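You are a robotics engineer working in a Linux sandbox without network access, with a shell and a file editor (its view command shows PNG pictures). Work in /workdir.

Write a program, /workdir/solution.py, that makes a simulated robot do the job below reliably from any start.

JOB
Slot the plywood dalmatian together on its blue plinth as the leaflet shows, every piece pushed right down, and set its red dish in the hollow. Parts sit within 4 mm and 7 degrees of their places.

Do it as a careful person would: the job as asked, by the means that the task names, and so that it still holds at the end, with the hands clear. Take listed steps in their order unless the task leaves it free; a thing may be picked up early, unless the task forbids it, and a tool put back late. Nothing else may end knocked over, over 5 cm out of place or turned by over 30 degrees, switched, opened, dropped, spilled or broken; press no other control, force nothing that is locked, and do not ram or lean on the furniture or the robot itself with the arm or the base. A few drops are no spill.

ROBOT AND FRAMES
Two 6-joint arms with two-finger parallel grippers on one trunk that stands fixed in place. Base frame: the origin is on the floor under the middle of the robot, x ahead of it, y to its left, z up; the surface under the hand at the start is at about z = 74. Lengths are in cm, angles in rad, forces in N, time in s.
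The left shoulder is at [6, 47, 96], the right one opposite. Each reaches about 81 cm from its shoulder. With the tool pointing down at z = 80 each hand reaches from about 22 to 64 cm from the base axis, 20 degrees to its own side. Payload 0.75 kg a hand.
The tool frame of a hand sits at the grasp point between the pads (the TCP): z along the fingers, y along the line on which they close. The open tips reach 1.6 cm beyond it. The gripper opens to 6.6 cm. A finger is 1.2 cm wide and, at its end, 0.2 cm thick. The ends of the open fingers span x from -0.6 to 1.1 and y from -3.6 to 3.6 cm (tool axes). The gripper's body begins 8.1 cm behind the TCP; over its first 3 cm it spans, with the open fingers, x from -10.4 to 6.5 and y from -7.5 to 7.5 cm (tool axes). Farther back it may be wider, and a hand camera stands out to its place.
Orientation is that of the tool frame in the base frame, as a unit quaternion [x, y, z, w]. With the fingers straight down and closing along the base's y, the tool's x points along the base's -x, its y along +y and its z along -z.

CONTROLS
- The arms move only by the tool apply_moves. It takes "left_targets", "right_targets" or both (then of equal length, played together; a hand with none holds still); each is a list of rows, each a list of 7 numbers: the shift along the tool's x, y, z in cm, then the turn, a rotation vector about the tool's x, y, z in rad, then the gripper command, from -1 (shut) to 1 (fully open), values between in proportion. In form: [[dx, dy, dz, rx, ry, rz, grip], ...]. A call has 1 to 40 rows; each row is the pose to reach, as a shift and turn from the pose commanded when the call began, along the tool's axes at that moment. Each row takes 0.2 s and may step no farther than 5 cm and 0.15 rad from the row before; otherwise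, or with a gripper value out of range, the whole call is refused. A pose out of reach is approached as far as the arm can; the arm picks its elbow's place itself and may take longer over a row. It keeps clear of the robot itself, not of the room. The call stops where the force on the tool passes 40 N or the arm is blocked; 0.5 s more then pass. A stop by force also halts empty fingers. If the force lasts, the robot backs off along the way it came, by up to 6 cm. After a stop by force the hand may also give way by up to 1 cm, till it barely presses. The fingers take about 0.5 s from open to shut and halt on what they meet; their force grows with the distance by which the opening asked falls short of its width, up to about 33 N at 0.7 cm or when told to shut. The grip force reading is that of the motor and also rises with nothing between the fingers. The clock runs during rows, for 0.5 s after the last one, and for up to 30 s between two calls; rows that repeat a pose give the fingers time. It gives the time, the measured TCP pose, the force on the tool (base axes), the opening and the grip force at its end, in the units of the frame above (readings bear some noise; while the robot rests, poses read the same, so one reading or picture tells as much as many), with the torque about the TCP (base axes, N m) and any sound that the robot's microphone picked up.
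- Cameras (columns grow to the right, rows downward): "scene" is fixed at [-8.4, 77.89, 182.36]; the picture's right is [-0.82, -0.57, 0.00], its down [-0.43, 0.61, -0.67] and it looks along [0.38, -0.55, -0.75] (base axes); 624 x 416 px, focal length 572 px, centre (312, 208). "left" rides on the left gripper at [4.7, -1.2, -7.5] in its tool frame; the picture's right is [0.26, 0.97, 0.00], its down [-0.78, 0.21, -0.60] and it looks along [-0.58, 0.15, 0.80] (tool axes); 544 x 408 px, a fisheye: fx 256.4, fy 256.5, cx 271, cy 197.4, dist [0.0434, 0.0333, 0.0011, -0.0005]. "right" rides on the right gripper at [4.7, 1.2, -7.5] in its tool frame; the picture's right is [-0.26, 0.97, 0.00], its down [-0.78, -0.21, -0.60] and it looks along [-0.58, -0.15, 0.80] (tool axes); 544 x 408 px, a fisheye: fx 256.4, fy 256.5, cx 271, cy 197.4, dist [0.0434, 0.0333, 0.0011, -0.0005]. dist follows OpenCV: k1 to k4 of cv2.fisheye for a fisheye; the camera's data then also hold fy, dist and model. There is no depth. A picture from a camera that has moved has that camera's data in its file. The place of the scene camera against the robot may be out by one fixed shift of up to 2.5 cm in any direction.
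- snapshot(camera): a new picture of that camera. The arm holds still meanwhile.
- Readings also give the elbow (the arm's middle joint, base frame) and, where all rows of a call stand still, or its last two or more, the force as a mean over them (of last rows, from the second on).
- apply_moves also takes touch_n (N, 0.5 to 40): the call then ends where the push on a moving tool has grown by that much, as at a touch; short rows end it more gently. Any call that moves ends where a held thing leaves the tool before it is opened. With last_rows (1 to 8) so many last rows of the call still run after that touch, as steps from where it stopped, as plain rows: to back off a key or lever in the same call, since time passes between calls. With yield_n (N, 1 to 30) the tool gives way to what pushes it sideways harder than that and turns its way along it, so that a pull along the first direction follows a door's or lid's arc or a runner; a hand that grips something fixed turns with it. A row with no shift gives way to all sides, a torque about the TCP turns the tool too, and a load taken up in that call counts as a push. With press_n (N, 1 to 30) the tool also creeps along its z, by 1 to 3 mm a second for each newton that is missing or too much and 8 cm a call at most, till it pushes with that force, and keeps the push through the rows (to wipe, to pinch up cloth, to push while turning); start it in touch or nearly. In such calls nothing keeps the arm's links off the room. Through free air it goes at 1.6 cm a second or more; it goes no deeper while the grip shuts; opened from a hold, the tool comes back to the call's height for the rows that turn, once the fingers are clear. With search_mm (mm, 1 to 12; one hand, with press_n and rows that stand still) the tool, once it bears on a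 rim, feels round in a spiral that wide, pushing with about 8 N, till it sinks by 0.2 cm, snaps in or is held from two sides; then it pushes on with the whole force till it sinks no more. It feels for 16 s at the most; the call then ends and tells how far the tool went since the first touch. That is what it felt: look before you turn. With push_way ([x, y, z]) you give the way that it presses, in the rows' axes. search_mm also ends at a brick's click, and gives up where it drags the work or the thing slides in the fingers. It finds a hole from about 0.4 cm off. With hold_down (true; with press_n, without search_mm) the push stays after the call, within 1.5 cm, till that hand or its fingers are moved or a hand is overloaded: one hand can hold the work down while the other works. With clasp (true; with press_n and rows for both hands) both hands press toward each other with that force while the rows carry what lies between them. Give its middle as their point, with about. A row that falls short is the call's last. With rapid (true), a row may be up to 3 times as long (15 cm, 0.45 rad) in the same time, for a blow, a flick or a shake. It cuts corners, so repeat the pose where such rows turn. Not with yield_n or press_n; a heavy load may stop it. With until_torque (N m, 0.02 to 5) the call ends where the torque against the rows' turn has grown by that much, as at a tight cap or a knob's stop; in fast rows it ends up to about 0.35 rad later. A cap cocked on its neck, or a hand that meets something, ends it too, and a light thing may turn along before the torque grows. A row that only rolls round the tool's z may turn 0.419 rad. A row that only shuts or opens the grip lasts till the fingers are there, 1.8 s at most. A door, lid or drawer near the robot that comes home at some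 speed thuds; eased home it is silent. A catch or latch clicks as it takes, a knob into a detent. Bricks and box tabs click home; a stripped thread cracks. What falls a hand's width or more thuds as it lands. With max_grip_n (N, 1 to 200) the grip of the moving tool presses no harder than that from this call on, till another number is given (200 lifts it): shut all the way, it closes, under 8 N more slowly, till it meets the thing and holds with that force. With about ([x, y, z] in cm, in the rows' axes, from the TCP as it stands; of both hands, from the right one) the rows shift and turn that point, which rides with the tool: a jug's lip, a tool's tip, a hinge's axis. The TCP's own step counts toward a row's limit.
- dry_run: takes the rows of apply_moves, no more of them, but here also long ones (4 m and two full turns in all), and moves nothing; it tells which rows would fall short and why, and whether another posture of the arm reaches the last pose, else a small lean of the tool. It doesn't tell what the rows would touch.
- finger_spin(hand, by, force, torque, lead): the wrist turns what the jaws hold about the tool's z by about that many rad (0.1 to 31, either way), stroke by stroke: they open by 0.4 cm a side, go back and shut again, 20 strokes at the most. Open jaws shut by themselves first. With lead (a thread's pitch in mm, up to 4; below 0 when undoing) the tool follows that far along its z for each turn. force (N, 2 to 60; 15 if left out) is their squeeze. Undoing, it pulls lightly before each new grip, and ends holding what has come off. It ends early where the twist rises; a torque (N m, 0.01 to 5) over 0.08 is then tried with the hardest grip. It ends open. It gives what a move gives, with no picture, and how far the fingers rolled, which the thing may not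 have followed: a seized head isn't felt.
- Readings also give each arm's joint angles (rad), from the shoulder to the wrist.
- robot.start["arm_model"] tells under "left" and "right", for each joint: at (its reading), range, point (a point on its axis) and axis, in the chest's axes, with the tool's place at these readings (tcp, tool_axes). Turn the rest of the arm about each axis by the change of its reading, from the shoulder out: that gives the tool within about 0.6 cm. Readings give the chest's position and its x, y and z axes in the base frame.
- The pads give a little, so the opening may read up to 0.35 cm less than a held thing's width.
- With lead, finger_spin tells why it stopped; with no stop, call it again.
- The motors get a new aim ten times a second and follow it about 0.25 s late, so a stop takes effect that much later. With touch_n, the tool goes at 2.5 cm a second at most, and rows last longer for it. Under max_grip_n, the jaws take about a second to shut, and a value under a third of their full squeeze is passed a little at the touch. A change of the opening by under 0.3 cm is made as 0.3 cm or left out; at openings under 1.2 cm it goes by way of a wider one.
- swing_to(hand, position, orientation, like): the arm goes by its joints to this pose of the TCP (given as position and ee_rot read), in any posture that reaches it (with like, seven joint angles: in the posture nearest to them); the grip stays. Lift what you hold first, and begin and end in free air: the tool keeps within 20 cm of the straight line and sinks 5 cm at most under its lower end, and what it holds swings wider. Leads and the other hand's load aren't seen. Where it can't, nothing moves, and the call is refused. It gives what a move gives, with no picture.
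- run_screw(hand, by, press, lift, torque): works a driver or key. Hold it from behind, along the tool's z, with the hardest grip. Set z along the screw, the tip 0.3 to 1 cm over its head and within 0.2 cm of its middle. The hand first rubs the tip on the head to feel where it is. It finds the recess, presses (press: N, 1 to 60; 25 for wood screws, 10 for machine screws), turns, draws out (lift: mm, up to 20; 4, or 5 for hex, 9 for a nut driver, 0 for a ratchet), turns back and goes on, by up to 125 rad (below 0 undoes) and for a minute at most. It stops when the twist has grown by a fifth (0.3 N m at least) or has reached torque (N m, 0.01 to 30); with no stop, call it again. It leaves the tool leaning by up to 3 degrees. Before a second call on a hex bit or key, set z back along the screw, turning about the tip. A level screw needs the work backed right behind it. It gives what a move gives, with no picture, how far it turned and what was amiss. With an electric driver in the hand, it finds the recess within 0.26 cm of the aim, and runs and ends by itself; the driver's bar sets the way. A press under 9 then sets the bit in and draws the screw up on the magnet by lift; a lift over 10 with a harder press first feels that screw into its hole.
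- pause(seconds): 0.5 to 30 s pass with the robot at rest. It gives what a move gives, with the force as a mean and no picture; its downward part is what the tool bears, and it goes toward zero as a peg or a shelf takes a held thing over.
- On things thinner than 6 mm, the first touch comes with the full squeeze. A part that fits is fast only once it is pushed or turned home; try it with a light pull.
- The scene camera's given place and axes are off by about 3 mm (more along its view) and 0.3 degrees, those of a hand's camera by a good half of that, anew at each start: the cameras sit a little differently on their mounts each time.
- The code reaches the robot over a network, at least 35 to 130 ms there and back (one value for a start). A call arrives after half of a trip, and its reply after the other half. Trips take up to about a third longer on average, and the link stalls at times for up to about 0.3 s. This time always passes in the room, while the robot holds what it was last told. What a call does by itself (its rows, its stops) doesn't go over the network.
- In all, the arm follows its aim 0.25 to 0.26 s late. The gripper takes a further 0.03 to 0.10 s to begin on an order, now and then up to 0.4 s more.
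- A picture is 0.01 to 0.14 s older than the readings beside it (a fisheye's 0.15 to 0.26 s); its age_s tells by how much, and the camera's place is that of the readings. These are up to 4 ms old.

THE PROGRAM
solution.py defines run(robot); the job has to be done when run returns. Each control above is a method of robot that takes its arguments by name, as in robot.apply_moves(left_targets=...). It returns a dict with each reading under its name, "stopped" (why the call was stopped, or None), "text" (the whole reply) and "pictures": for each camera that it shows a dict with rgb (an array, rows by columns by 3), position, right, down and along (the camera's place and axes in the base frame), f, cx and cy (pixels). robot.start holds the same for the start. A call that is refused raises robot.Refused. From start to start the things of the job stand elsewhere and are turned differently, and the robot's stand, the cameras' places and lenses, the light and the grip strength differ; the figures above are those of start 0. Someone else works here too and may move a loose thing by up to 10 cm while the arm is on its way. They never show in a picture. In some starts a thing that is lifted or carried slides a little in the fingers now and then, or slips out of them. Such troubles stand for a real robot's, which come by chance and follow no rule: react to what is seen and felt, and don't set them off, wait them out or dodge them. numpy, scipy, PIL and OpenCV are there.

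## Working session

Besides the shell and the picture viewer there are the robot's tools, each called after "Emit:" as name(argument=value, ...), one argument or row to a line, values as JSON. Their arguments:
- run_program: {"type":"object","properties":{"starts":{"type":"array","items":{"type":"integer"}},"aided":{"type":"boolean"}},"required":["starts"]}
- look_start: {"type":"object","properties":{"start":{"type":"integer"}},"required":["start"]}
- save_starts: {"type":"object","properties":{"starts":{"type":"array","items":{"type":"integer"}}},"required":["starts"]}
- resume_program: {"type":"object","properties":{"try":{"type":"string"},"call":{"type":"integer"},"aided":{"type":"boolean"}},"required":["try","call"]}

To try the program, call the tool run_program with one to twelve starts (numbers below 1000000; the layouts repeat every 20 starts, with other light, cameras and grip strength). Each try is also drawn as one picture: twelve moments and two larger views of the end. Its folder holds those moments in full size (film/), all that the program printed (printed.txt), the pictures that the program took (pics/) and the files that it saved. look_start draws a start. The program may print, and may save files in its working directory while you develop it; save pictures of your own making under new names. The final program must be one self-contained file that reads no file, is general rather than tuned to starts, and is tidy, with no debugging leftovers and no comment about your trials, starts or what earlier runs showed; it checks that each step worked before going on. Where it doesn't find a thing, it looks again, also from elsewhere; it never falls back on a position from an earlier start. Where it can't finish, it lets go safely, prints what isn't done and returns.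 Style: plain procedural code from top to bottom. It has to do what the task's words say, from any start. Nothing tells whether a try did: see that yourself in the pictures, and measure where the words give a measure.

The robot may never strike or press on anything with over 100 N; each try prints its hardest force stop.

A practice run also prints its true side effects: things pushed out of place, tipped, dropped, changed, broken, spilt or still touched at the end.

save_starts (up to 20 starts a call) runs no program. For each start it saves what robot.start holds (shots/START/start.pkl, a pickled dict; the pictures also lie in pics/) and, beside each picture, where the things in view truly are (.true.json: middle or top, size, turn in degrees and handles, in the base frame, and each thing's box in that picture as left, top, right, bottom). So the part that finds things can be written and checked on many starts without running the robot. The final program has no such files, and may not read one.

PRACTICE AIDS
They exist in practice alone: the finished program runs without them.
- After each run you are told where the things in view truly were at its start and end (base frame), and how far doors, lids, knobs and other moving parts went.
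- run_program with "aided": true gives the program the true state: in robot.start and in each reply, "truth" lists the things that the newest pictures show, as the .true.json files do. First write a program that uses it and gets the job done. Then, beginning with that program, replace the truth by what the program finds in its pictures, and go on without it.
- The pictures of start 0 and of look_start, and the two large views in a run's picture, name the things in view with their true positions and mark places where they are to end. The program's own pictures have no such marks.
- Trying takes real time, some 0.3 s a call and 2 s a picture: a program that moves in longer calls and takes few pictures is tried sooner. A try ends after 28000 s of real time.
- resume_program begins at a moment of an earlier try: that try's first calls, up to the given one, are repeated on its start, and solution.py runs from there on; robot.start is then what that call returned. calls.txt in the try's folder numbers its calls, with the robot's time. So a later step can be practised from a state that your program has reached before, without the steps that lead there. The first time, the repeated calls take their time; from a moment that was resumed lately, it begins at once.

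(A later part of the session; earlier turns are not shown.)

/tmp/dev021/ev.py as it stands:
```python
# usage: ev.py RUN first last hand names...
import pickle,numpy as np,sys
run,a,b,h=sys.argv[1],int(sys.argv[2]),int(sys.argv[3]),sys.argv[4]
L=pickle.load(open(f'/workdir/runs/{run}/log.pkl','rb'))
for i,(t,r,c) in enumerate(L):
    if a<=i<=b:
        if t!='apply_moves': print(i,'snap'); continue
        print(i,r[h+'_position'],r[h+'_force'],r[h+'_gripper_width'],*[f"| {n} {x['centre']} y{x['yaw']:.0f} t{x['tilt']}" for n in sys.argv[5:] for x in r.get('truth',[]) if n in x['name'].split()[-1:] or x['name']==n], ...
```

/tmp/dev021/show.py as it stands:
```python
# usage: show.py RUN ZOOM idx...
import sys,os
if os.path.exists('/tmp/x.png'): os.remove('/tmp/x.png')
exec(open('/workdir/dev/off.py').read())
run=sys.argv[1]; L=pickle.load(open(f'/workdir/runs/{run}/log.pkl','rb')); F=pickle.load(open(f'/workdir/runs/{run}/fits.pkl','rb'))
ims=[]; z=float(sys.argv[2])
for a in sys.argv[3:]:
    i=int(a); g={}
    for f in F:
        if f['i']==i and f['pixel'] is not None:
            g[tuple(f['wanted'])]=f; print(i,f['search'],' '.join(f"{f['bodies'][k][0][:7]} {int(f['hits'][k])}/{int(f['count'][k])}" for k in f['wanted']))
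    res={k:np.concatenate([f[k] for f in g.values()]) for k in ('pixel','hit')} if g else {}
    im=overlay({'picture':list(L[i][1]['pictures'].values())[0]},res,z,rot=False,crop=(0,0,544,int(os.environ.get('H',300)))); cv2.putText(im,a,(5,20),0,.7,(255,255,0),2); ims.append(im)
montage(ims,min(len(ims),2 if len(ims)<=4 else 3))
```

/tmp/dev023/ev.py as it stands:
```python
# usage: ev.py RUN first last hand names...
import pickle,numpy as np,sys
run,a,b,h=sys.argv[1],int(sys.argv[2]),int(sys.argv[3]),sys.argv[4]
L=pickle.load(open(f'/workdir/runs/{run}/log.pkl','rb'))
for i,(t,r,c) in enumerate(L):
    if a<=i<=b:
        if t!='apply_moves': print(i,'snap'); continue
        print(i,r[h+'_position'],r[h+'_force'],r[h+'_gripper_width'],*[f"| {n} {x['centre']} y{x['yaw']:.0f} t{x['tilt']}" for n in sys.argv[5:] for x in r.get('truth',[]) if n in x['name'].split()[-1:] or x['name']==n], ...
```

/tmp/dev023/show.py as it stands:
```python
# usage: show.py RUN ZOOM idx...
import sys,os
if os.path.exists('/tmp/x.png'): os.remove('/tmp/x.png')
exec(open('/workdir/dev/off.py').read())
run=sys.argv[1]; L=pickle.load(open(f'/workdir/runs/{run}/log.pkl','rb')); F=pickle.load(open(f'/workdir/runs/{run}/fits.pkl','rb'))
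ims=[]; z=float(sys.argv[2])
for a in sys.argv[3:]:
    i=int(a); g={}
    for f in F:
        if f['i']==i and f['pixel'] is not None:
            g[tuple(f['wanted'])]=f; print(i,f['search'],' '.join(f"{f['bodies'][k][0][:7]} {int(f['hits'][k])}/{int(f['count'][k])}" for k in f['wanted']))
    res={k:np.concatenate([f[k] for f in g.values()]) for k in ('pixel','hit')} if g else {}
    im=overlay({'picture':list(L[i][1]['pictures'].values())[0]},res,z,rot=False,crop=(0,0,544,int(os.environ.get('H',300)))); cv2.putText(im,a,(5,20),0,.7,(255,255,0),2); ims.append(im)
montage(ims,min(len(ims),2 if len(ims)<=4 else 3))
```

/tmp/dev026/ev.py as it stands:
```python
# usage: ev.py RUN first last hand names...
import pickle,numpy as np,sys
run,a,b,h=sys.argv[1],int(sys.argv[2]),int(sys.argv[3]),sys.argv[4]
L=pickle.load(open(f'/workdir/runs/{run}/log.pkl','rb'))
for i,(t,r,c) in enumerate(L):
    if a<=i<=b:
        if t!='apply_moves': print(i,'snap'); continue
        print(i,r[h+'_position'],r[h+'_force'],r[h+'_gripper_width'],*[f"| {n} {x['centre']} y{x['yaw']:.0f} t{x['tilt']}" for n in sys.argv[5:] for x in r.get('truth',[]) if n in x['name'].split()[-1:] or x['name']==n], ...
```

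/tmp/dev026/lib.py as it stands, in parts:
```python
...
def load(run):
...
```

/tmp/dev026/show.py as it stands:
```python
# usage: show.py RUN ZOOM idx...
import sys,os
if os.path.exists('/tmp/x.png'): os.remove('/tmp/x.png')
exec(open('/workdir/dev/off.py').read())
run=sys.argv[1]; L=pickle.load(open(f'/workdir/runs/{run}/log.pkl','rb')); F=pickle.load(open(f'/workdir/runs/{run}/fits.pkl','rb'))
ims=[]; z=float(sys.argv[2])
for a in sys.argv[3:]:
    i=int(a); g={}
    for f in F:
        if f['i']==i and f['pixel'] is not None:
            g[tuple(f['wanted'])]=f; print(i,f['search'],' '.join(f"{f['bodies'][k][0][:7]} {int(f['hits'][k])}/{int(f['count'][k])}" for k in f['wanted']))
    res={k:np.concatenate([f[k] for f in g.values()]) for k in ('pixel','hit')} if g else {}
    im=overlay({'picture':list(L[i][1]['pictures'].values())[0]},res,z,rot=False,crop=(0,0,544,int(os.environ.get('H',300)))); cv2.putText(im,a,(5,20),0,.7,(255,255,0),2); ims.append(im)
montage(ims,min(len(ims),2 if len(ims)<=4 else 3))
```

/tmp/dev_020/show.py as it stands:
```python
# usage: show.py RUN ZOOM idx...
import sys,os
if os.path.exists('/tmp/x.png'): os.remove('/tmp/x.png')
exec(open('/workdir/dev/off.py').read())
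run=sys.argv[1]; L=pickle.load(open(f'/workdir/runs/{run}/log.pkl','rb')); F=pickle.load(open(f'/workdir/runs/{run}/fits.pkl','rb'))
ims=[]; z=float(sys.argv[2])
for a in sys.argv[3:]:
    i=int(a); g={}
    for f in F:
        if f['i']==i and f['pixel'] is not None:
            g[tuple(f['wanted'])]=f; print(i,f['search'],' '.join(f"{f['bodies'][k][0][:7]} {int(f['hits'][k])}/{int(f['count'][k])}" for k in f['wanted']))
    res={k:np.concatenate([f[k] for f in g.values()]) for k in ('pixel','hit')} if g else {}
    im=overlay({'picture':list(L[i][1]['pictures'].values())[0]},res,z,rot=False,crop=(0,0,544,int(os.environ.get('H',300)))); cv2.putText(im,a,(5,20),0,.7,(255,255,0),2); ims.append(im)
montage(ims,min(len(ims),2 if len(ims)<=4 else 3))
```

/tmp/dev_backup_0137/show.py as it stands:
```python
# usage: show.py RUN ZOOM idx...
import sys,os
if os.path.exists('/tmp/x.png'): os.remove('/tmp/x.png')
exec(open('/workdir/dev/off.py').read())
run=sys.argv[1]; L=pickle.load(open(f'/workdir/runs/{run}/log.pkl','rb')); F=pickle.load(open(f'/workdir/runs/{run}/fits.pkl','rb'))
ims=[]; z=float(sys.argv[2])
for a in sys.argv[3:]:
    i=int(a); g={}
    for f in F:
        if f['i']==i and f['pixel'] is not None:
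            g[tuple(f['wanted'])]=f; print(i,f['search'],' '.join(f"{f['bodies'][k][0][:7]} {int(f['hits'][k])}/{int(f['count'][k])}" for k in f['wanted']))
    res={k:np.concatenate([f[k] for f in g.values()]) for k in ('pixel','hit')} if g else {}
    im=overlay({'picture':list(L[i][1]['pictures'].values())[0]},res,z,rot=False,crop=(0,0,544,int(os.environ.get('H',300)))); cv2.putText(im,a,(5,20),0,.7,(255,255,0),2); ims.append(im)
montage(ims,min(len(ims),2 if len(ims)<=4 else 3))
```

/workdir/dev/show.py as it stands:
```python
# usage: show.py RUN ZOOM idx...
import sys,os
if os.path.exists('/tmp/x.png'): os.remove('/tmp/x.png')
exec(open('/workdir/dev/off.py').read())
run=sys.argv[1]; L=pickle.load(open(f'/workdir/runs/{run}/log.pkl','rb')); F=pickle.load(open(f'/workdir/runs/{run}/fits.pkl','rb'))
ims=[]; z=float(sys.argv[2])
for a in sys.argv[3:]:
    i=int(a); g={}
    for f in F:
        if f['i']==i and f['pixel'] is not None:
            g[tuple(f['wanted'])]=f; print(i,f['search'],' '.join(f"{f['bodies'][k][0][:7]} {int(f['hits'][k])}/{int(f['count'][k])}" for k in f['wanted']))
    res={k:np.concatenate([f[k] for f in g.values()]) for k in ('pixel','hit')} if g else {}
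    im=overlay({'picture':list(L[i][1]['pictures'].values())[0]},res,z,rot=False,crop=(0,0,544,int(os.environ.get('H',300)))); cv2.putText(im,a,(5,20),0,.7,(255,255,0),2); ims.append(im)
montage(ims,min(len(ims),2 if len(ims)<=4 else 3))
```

```bash
cd /workdir; sed -n '/##### tail/,$p' runs/028_start118/debug.txt | grep -v "shove" | cut -c1-200 | head -90
```

```text
##### tail 577
===== tail (30, 12.6, array([0.76, 4.95, 0.  ])) 1295.50 578
   refit tail 0.23 1 0.24 [ 0.    0.   -0.01 -0.24  0.04 -0.02]
   refit tail 0.23 3 0.09 [ 0.03  0.01 -0.07 -1.97  0.09 -0.09]
  AMISS tail #580 0.23 131.15
rack #580 [144/258] 0.23 False
   refit tail 0.10 1 0.10 [-0.01 -0.   -0.   -0.03  0.   -0.  ]
   refit tail 0.10 3 0.13 [ 0.01  0.01  0.   -0.23  0.08 -0.07]
  AMISS tail #582 0.10 137.44
rack #582 [159/283] 0.10 False
   refit tail 0.06 1 0.06 [ 0.    0.    0.   -0.03 -0.01  0.  ]
   refit tail 0.06 3 0.06 [-0.08 -0.01 -0.01 -0.44 -0.02  0.12]
  AMISS tail #584 0.06 90.30
rack #584 [150/235] 0.06 False
   refit tail 0.14 1 0.18 [ 0.   -0.   -0.02 -0.24  0.02 -0.  ]
   refit tail 0.14 3 0.18 [ 0.1   0.02 -0.03 -0.29 -0.13 -0.11]
  AMISS tail #586 0.14 103.34
rack #586 [135/234] 0.14 False
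   refit tail 0.10 1 0.13 [ 0.    0.03 -0.   -0.07  0.13 -0.06]
   refit tail 0.10 3 0.12 [ 0.02  0.15 -0.01 -0.02  0.28 -0.05]
  AMISS tail #588 0.10 71.20
placed #588 [142/229] 0.10 [ 0.02 -0.03 -0.05 -0.1  -0.43  0.02]
   refit tail 0.07 1 0.09 [ 0.   -0.06 -0.02 -0.3   0.28 -0.12]
   refit tail 0.07 3 0.07 [-0.07 -0.44 -0.01 -0.43  1.48  0.34]
  AMISS tail #590 0.07 110.75
placed #590 [200/353] 0.07 [-0.03 -0.18 -0.03 -0.12 -0.11  0.15]
placed #592 None None None
FIND plinth [ 33.45  -0.43 363.82]
FOUND #594 [ 33.5   -0.49 363.57]
   refit tail 0.11 1 0.13 [ 0.01  0.04  0.    0.05 -0.21 -0.  ]
   refit tail 0.11 3 0.14 [ 0.01  0.15 -0.    0.29 -0.88 -0.12]
  AMISS tail #596 0.11 72.28
placed #596 [147/231] 0.11 [ 0.    0.   -0.04 -0.18 -0.22 -0.04]
   refit tail 0.20 1 0.15 [-0.   -0.    0.    0.02 -0.01  0.01]
   refit tail 0.20 3 0.19 [ 0.04  0.   -0.01 -1.08 -0.3  -0.08]
  AMISS tail #598 0.20 107.33
rack #598 [137/232] 0.20 False
   refit tail 0.12 1 0.13 [-0.    0.    0.    0.03 -0.01  0.01]
   refit tail 0.12 3 0.11 [-0.01  0.    0.    0.05 -0.03  0.01]
  AMISS tail #600 0.12 141.76
rack #600 [163/287] 0.12 False
   refit tail 0.04 1 0.04 [-0.   -0.   -0.   -0.05 -0.01  0.01]
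   refit tail 0.04 3 0.06 [-0.07 -0.01  0.01  0.54  0.01 -0.  ]
  AMISS tail #602 0.04 90.01
rack #602 [148/235] 0.04 False
   refit tail 0.10 1 0.16 [ 0.01  0.   -0.01 -0.15  0.02 -0.02]
   refit tail 0.10 3 0.17 [-0.04 -0.01 -0.03 -0.45  0.02  0.08]
  AMISS tail #604 0.10 98.04
rack #604 [132/222] 0.10 False
FAILED tail None False
DONE ['tail', 'head', 'bone', 'ears'] 1374.00
```

```bash
cd /workdir; python3 - <<'EOF'
import pickle,numpy as np
L=pickle.load(open('runs/028_start118/log.pkl','rb'))
last={}
for i,(k,r,c) in enumerate(L):
    for t in r.get('truth',[]):
        if t['name'] in ('dog tail',):
            key=(tuple(np.round(t['centre'],0)),round(t['tilt']/4))
            if last.get(t['name'])!=key: print(i,k,t['centre'],t['yaw'],t['tilt'],r.get('right_position'),r.get('left_position'))
            last[t['name']]=key
EOF
grep -n "#####\|MISS \|PUT\|TIGHT\|STRAI\|BESIDE\|CANNOT" runs/028_start118/debug.txt | grep -v AMISS | cut -c1-120;  H=408 python3 dev/show.py 028_start118 1.3 580 582
```

```text
0 start [40.4, -22.5, 78.5] -84.0 0 [34.53, -6.77, 101.48] [41.2, 26.16, 100.99]
179 apply_moves [40.3, -20.6, 78.2] -85.0 58 [33.87, -25.58, 78.1] [24.48, 37.83, 103.66]
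4:##### dish 18
73:PUT BACK dish
122:PUT BACK dish
174:##### front legs 289
192:##### hind legs 313
210:##### backbone 335
249:##### large rib a 371
279:##### large rib b 406
309:##### large rib c 439
343:##### small rib a 473
368:##### small rib b 498
395:##### collar 525
422:##### rump 552
446:##### tail 577
580 True rack 114/114 head 0/0 tail 30/131 bone 0/13
580 True rack 114/114 head 0/0 tail 36/141 bone 0/14
580 True tail 33/140
580 True tail 13/145
582 False rack 146/146 head 0/0 tail 16/143 bone 0/0
582 True rack 146/146 head 0/0 tail 13/137 bone 0/0
582 True rack 146/146 head 0/0 tail 12/137 bone 0/0
582 True tail 13/138
582 True tail 17/139
```

View /tmp/x.png

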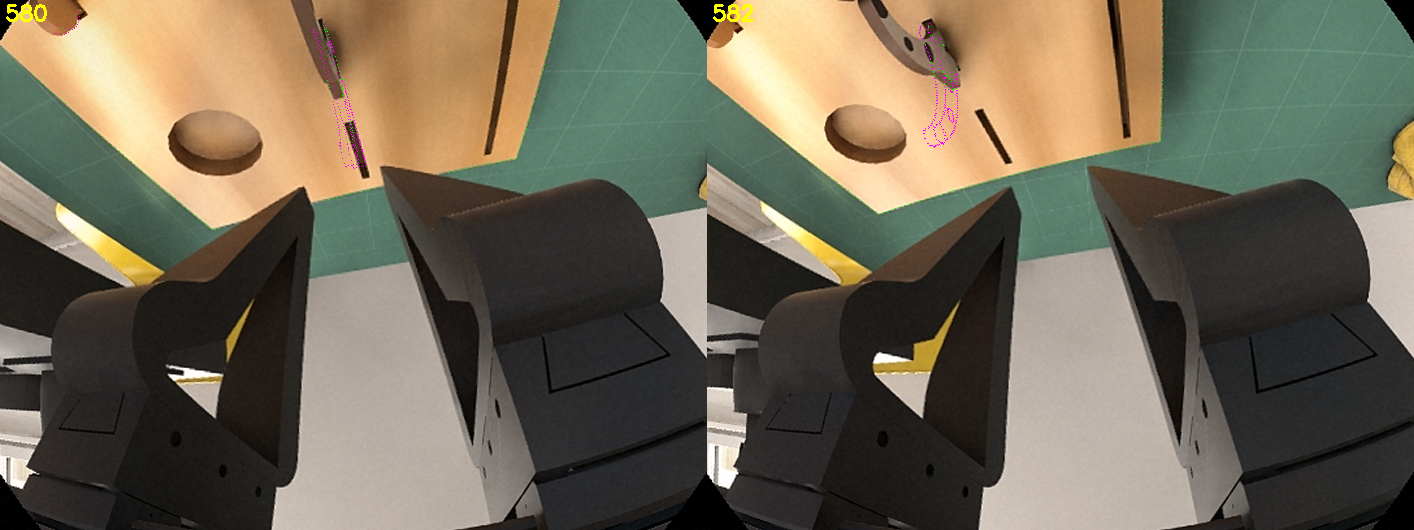

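```bash
cd /workdir; sed -n '/===== dish/,/##### front/p' runs/028_start118/debug.txt | grep -v "shove\|refit" | cut -c1-210 | head -120
```

```text
===== dish (20, 18.8, array([0.02, 0.14, 2.05])) 178.50 85
rack #89 [285/400] 0.83 False
at grip [-0.34 -0.18 -0.09 -0.32 -0.95 -0.18]
opening 4.23
  held #97 [118/156] 0 0.76 [-0.05  0.07  0.09  0.01  0.09 -0.04]
  held #99 [68/120] 0 0.57 [-0.05  0.08  0.1   0.04 -0.06  0.  ]
  dog #99 [59/92] [] [[ 0.54 -0.26  2.14  0.57 -0.27  2.1   0.58 -0.25  2.03  0.56 -0.23  2.07]] []
  held #101 [75/122] 0.02 0.60 [-0.09  0.06  0.01  1.05  0.29 -0.18]
  dog None #101
FIND plinth [ 33.48  -0.41 363.93]
FOUND #109 [ 33.48  -0.53 363.9 ]
  held #112 [79/122] 0 0.65 [-0.1   0.05  0.03  1.05  0.46 -0.24]
  dog #112 [51/84] [] [[-0.02  0.27  3.12  0.    0.26  3.14  0.01  0.28  3.1  -0.    0.29  3.09]] []
  held #114 [85/119] 0.02 0.70 [-0.05  0.11  0.03  2.19 -0.5   0.02]
  dog None #114
FIND plinth [ 33.45  -0.5  363.97]
FOUND #122 [ 33.38  -0.48 363.83]
  held #125 [81/121] 0 0.67 [-0.09  0.06  0.05  1.16  0.4  -0.23]
  dog None #125
FIND plinth [ 33.38  -0.48 363.83]
FOUND #133 [ 33.29  -0.53 363.77]
PUT BACK dish
  held #136 [140/157] 0 0.89 [-0.07  0.09  0.12  0.55  0.74 -0.31]
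  dog None #136
  held #140 [145/157] 0 0.92 [-0.07  0.1   0.13  0.63  0.96 -0.38]
  dog None #140
  held #144 [134/156] 0 0.86 [-0.07  0.1   0.13  0.59  1.02 -0.39]
  dog None #144
NOTE 148 stopped in row 12 (right hand): the force on the tool changed by as much as was asked; the commanded pose now lies on the row's line, as far along as the tool got ["stopped in row 12 (right hand): the 
LOST dish 151 [ 33.47 -26.32  82.32]
placed #152 None None None
FIND plinth [ 33.3   -0.5  363.79]
FOUND #154 [ 33.43  -0.51 363.71]
placed #156 None None None
FIND plinth [ 33.43  -0.51 363.71]
FOUND #158 [ 33.41  -0.56 363.73]
placed #161 None None None
FIND plinth [ 33.41  -0.56 363.73]
FOUND #168 [ 33.45  -0.47 363.7 ]
placed #171 None None None
FIND plinth [ 33.45  -0.47 363.7 ]
FOUND #173 [ 33.41  -0.53 363.78]
   dish? #175 3.80 0 0 0.62 [34/55] [ 33.51 -26.31  77.7 ] [-0.    0.03]
   dish? #175 2.20 60 25 0.64 [27/42] [ 33.16 -26.54  76.27] [0.19 0.25]
   dish? #175 2.20 120 25 0.58 [25/43] [ 33.72 -26.46  76.33] [-0.16  0.2 ]
   dish? #175 4.50 120 25 0.54 [35/66] [ 33.47 -26.37  78.55] [-0.05  0.16]
   dish? #175 4.50 180 25 0.49 [29/59] [ 33.64 -26.34  78.39] [-0.11  0.04]
===== dish (20, 19.0, array([0.02, 0.14, 2.05])) 441.20 176
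   dish? #177 1.20 0 0 0.77 [124/161] [ 33.43 -26.18  76.23] [ 0.04 -0.01]
at grip [-0.23  0.11 -0.37  0.   -0.15  0.55]
opening 4.29
  held #183 [121/161] 0.08 0.67 [-0.07  0.08  0.24  1.22 -0.01 -0.09]
  held #186 [75/122] 0 0.62 [-0.06  0.06  0.28  1.35 -0.32  0.02]
  dog #186 [55/89] [] [[ 0.01 -0.23  2.1   0.01 -0.23  2.07  0.02 -0.23  2.03  0.01 -0.22  2.06]] []
  held #188 [63/120] 0.08 0.44 False
  dog None #188
FIND plinth [ 33.46  -0.45 363.95]
FOUND #196 [ 33.4   -0.5  363.79]
  held #199 [87/123] 0.02 0.69 [-0.13 -0.03  0.14  2.38  0.19 -0.22]
  dog #199 [54/87] [] [[-0.01  0.09  2.74  0.01  0.07  2.79  0.03  0.09  2.75  0.01  0.11  2.7 ]] []
  held #201 [66/121] 0 0.54 [-0.08 -0.03  0.13  2.51 -0.91  0.17]
  dog None #201
FIND plinth [ 33.44  -0.48 363.92]
FOUND #209 [ 33.51  -0.47 363.74]
  held #212 [91/122] 0.02 0.72 [-0.12 -0.03  0.14  2.38  0.1  -0.18]
  dog #212 [55/86] [] [[ 0.07 -0.01  2.75  0.1  -0.03  2.8   0.12 -0.    2.84  0.09  0.02  2.79]] []
  held #214 [76/120] 0 0.64 [-0.1  -0.02  0.12  2.89 -0.46 -0.01]
  dog None #214
FIND plinth [ 33.49  -0.45 363.87]
FOUND #222 [ 33.44  -0.47 363.8 ]
PUT BACK dish
  held #225 [138/158] 0 0.87 [-0.07  0.03  0.26  1.91  0.26 -0.21]
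  dog None #225
  held #229 [141/158] 0 0.89 [-0.07  0.04  0.27  1.86  0.47 -0.27]
  dog None #229
  held #233 [137/158] 0 0.87 [-0.07  0.04  0.27  1.87  0.4  -0.24]
  dog None #233
NOTE 237 stopped in row 10 (right hand): the force on the tool changed by as much as was asked; the commanded pose now lies on the row's line, as far along as the tool got ["stopped in row 10 (right hand): the 
LOST dish 240 [ 33.9  -26.14  82.35]
placed #241 None None None
FIND plinth [ 33.45  -0.46 363.81]
FOUND #243 [ 33.42  -0.51 363.72]
placed #245 None None None
FIND plinth [ 33.42  -0.51 363.72]
FOUND #247 [ 33.46  -0.53 363.74]
placed #250 None None None
FIND plinth [ 33.46  -0.53 363.74]
FOUND #253 [ 33.45  -0.53 363.76]
placed #255 None None None
FIND plinth [ 33.45  -0.53 363.76]
FOUND #257 [ 33.4   -0.52 363.83]
   dish? #259 3.80 0 0 0.62 [24/36] [ 33.46 -26.39  77.49] [-0.  0.]
   dish? #259 2.20 0 25 0.41 [16/39] [ 33.16 -26.09  76.16] [ 0.42 -0.04]
   dish? #259 2.20 60 25 0.56 [25/45] [ 33.23 -26.37  76.72] [0.19 0.07]
   dish? #259 2.20 120 25 0.61 [24/40] [ 33.45 -26.35  76.7 ] [-0.07  0.07]
   dish? #259 2.20 180 25 0.41 [18/46] [ 33.62 -26.14  76.52] [-0.23 -0.12]
   dish? #259 4.50 0 25 0.51 [33/64] [ 33.64 -26.51  78.22] [ 0.33 -0.07]
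   dish? #259 4.50 60 25 0.53 [32/60] [ 33.54 -26.35  78.39] [0.08 0.15]
   dish? #259 4.50 120 25 0.52 [34/66] [ 33.4  -26.4   78.42] [-0.1  0.1]
===== dish (20, 19.4, array([0.02, 0.14, 2.05])) 687.00 260
   dish? #261 1.20 0 0 0.44 [69/157] [ 33.42 -26.49  75.7 ] [-0.01 -0.05]
   dish? #261 3.80 0 0 0.81 [130/160] [ 33.42 -26.16  76.29] [-0.   -0.01]
at grip [-0.04  0.09 -0.3  -0.22 -0.21 -0.11]
opening 4.29
  held #266 [109/155] 0.08 0.62 [-0.07  0.05  0.15  3.57 -0.31 -0.12]
  held #269 [78/121] 0 0.64 [-0.06  0.06  0.16  3.51 -0.49 -0.05]
  dog #269 [60/89] [] [[ 0.26 -0.39  2.37  0.28 -0.41  2.34  0.29 -0.39  2.3   0.28 -0.38  2.33]] []
  held #271 [82/123] 0.08 0.59 [-0.    0.12  0.05  6.36 -2.29  0.43]
  dog #271 [59/101] [] [[ 0.21 -0.06  0.85  0.21 -0.06  0.89  0.21 -0.06  0.73  0.21 -0.07  0.68]] []
settled 0.95 [[ 0.05 -0.    0.96  0.04  0.01  0.95  0.03 -0.01  0.96  0.04 -0.01  0.96]] 274
down 0.47 [[0.09 0.04 0.55 0.08 0.05 0.56 0.07 0.04 0.56 0.08 0.03 0.55]] [0.5, 0.6, 1.4]
down 0.00 [[ 0.05 -0.01  0.41  0.04  0.    0.41  0.03 -0.01  0.41  0.04 -0.02  0.41]] [0.4, -1.6, 6.3]
NOTE 276 stopped in row 2 (right hand): it sank and bears again, or is held from two sides; the commanded pose is now the measured one ['stopped in row 2 (right hand): it sank and bears again, or is held from t
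FELT 0.41 [-0.05 -0.18 -0.32]
press [[ 0.01 -0.09 -0.32 -0.01 -0.08 -0.32 -0.01 -0.09 -0.31 -0.   -0.1  -0.31]] [-3.7, -8.0, 6.2]
  held #278 [52/82] 0.08 0.55 [-0.04 -0.09  0.24  6.01 -2.47  0.53]
  dog #278 [47/82] [] [[-0.16 -0.06 -0.15 -0.19 -0.05 -0.17 -0.2  -0.07 -0.14 -0.18 -0.09 -0.13]] []
relaxed [[-0.12 -0.07 -0.12 -0.14 -0.06 -0.14 -0.15 -0.07 -0.14 -0.13 -0.08 -0.13]] [-2.3, -3.0, -1.6]
placed #285 None None None
FIND plinth [ 33.5   -0.42 364.05]
```

```bash
cd /workdir; python3 dev/ev.py 028_start107 78 124 right dish | cut -c1-170 | grep -v snap; H=408 python3 dev/show.py 028_start107 1.3 99 122 155 157
```

```text
78 [38.85, -30.92, 79.89] [3.1, 3.0, -3.5] 6.6 | dish [38.7, -31.1, 76.4] y-109 t0 
79 [38.98, -31.01, 78.23] [0.6, 1.2, 3.2] 6.6 | dish [38.7, -31.1, 76.4] y-109 t0 
80 [39.03, -31.24, 78.21] [1.2, -0.9, 4.3] 4.23 | dish [38.7, -31.2, 76.4] y-108 t0 
81 [38.72, -31.38, 80.52] [-1.3, -1.0, -3.5] 4.23 | dish [38.4, -31.3, 78.7] y-110 t2 
83 [32.22, -18.15, 83.17] [-1.6, -1.7, -0.4] 0.0 | dish [33.8, -22.1, 75.2] y-31 t0 STOP
84 [28.21, -11.71, 80.99] [0.9, 1.6, 2.5] 6.6 | dish [33.8, -22.1, 75.2] y-31 t0 
86 [25.0, -14.26, 82.8] [3.0, 3.5, -1.9] 6.6 | dish [33.8, -22.1, 75.2] y-31 t0 
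88 [31.33, -9.73, 82.63] [-5.0, -3.8, 0.3] 6.6 | dish [33.8, -22.1, 75.2] y-31 t0 
90 [28.27, -11.78, 80.89] [1.4, 0.3, 1.9] 6.6 | dish [33.8, -22.1, 75.2] y-31 t0 
92 [36.38, -26.88, 103.25] [4.9, 3.3, 0.7] 6.6 | dish [33.8, -22.1, 75.2] y-31 t0 
93 [37.67, -32.72, 103.6] [4.1, 1.5, 1.2] 6.6 | dish [33.8, -22.1, 75.2] y-31 t0 
95 [29.99, -14.3, 102.55] [1.2, 1.0, 2.7] 6.6 | dish [33.8, -22.1, 75.2] y-31 t0 
97 [34.22, -22.01, 78.92] [1.3, 2.0, 1.7] 6.6 | dish [33.8, -22.1, 75.2] y-31 t0 
99 [34.24, -22.01, 77.89] [-2.9, -0.6, 18.0] 6.49 | dish [33.8, -22.1, 75.2] y-31 t0 
100 [34.28, -21.99, 77.84] [-7.5, -1.8, 29.3] 6.43 | dish [33.8, -22.1, 75.2] y-31 t0 
101 [34.3, -21.98, 77.79] [-8.5, -3.1, 35.3] 6.41 | dish [33.8, -22.1, 75.2] y-31 t0 
102 [34.31, -21.99, 77.8] [-9.6, -4.9, 37.1] 6.41 | dish [33.8, -22.1, 75.2] y-31 t0 
103 [34.18, -22.02, 77.85] [-3.8, -2.2, 4.6] 6.54 | dish [33.8, -22.1, 75.2] y-31 t0 STOP
104 [34.27, -21.84, 77.82] [0.5, 1.7, -0.1] 5.95 | dish [33.8, -22.1, 75.2] y-31 t0 
105 [34.01, -22.19, 78.67] [0.4, 0.4, -2.6] 5.95 | dish [33.8, -22.1, 75.2] y-31 t0 
107 [34.39, -21.96, 77.86] [-10.0, -6.9, 21.1] 6.43 | dish [33.8, -22.1, 75.2] y-31 t0 
108 [34.42, -21.98, 77.86] [-9.1, -4.7, 31.6] 6.41 | dish [33.8, -22.1, 75.2] y-31 t0 
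109 [34.43, -21.99, 77.86] [-9.3, -4.7, 38.7] 6.39 | dish [33.8, -22.1, 75.2] y-31 t0 
110 [34.35, -22.01, 77.9] [-2.5, -1.0, 5.8] 6.51 | dish [33.8, -22.1, 75.2] y-31 t0 STOP
111 [34.36, -21.94, 77.83] [-4.6, -1.3, 20.0] 6.46 | dish [33.8, -22.1, 75.2] y-31 t0 
112 [34.19, -22.12, 76.93] [1.0, 1.9, 2.0] 5.87 | dish [33.8, -22.1, 75.2] y-31 t0 
113 [33.66, -22.46, 78.02] [-1.4, -0.1, -2.9] 5.87 | dish [33.8, -22.1, 75.2] y-31 t0 
115 [33.82, -22.49, 78.16] [-1.7, -2.4, -1.9] 6.56 | dish [33.8, -22.1, 75.2] y-31 t0 
116 [33.81, -22.2, 76.56] [-0.8, 0.8, 6.9] 6.53 | dish [33.8, -22.1, 75.2] y-31 t0 
117 [33.87, -22.31, 76.85] [-2.1, 2.3, -3.9] 6.53 | dish [33.8, -22.1, 75.2] y-31 t0 
118 [33.88, -22.31, 76.87] [-3.5, 0.7, -5.1] 6.54 | dish [33.8, -22.1, 75.2] y-31 t0 
119 [33.91, -22.33, 76.93] [-3.3, -0.4, -5.6] 6.53 | dish [33.8, -22.1, 75.2] y-31 t0 
120 [34.47, -22.49, 77.29] [-1.0, 0.8, 0.4] 4.17 | dish [34.0, -22.0, 75.2] y-31 t0 
121 [34.49, -22.25, 79.99] [0.8, 2.2, -4.5] 4.17 | dish [34.1, -21.8, 77.9] y-31 t1 
123 [34.0, -21.88, 86.05] [-1.4, -1.4, -0.4] 0.0 | dish [33.8, -21.8, 76.2] y7 t95 STOP
124 [28.3, -11.87, 80.28] [1.1, 0.8, 2.0] 6.56 | dish [33.8, -21.8, 76.2] y7 t95 Traceback (most recent call last):
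  File "/workdir/dev/show.py", line 13, in <module>
    im=overlay({'picture':list(L[i][1]['pictures'].values())[0]},res,z,rot=False,crop=(0,0,544,int(os.environ.get('H',300)))); cv2.putText(im,a,(5,20),0,.7,(255,255,0),2); ims.append(im)
                          ~~~~~~~~~~~~~~~~~~~~~~~~~~~~~~~~~~^^^
IndexError: list index out of range
```

View /tmp/x.png

```text
The path /tmp/x.png does not exist. Please provide a valid path.
```

```bash
cd /workdir; H=408 python3 dev/show.py 028_start118 1.3 101 136 152 177; python3 dev/ev.py 028_start118 175 183 right dish tail | cut -c1-170
```

```text
101 False dish 57/119
101 False dish 75/122
101 True dish 71/122
101 True dish 72/122
101 False plinth 40/88
101 True plinth 40/88
101 True plinth 40/88
136 False dish 140/157
136 True rack 54/59 backbon 0/0 head 37/85 tail 42/89 collar 0/0 bone 8/54
136 True rack 54/59 backbon 0/0 head 38/85 tail 42/89 collar 0/0 bone 7/54
152 False plinth 35/85 dish 5/139
152 True plinth 37/107 dish 3/141
152 True plinth 40/102 dish 1/141
177 True dish 89/159
177 True dish 124/161
175 snap
176 [33.88, -25.47, 81.21] [0.7, 0.6, 2.4] 6.55 | dish [34.2, -25.9, 76.4] y-77 t0 | tail [40.5, -22.5, 78.5] y-84 t0 
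177 snap
178 [33.82, -25.43, 79.43] [-1.7, 0.1, 1.4] 6.55 | dish [34.2, -25.9, 76.4] y-77 t0 | tail [40.5, -22.5, 78.5] y-84 t0 
179 [33.87, -25.58, 78.1] [-3.6, -1.1, 12.3] 6.5 | dish [34.2, -25.9, 76.4] y-77 t0 | tail [40.3, -20.6, 78.2] y-85 t58 
180 [33.87, -25.55, 78.08] [-0.7, -1.4, 16.6] 6.5 | dish [34.2, -25.9, 76.4] y-77 t0 | tail [40.3, -20.6, 78.2] y-85 t58 
181 [33.99, -25.46, 78.04] [-0.1, -1.1, 16.6] 4.29 | dish [34.3, -26.0, 76.4] y-77 t1 | tail [40.4, -20.6, 78.2] y-85 t58 
182 [33.74, -25.56, 79.95] [-0.4, -0.5, -3.6] 4.29 | dish [34.0, -26.1, 78.3] y-77 t2 | tail [40.3, -20.6, 78.2] y-85 t58 
183 snap
```

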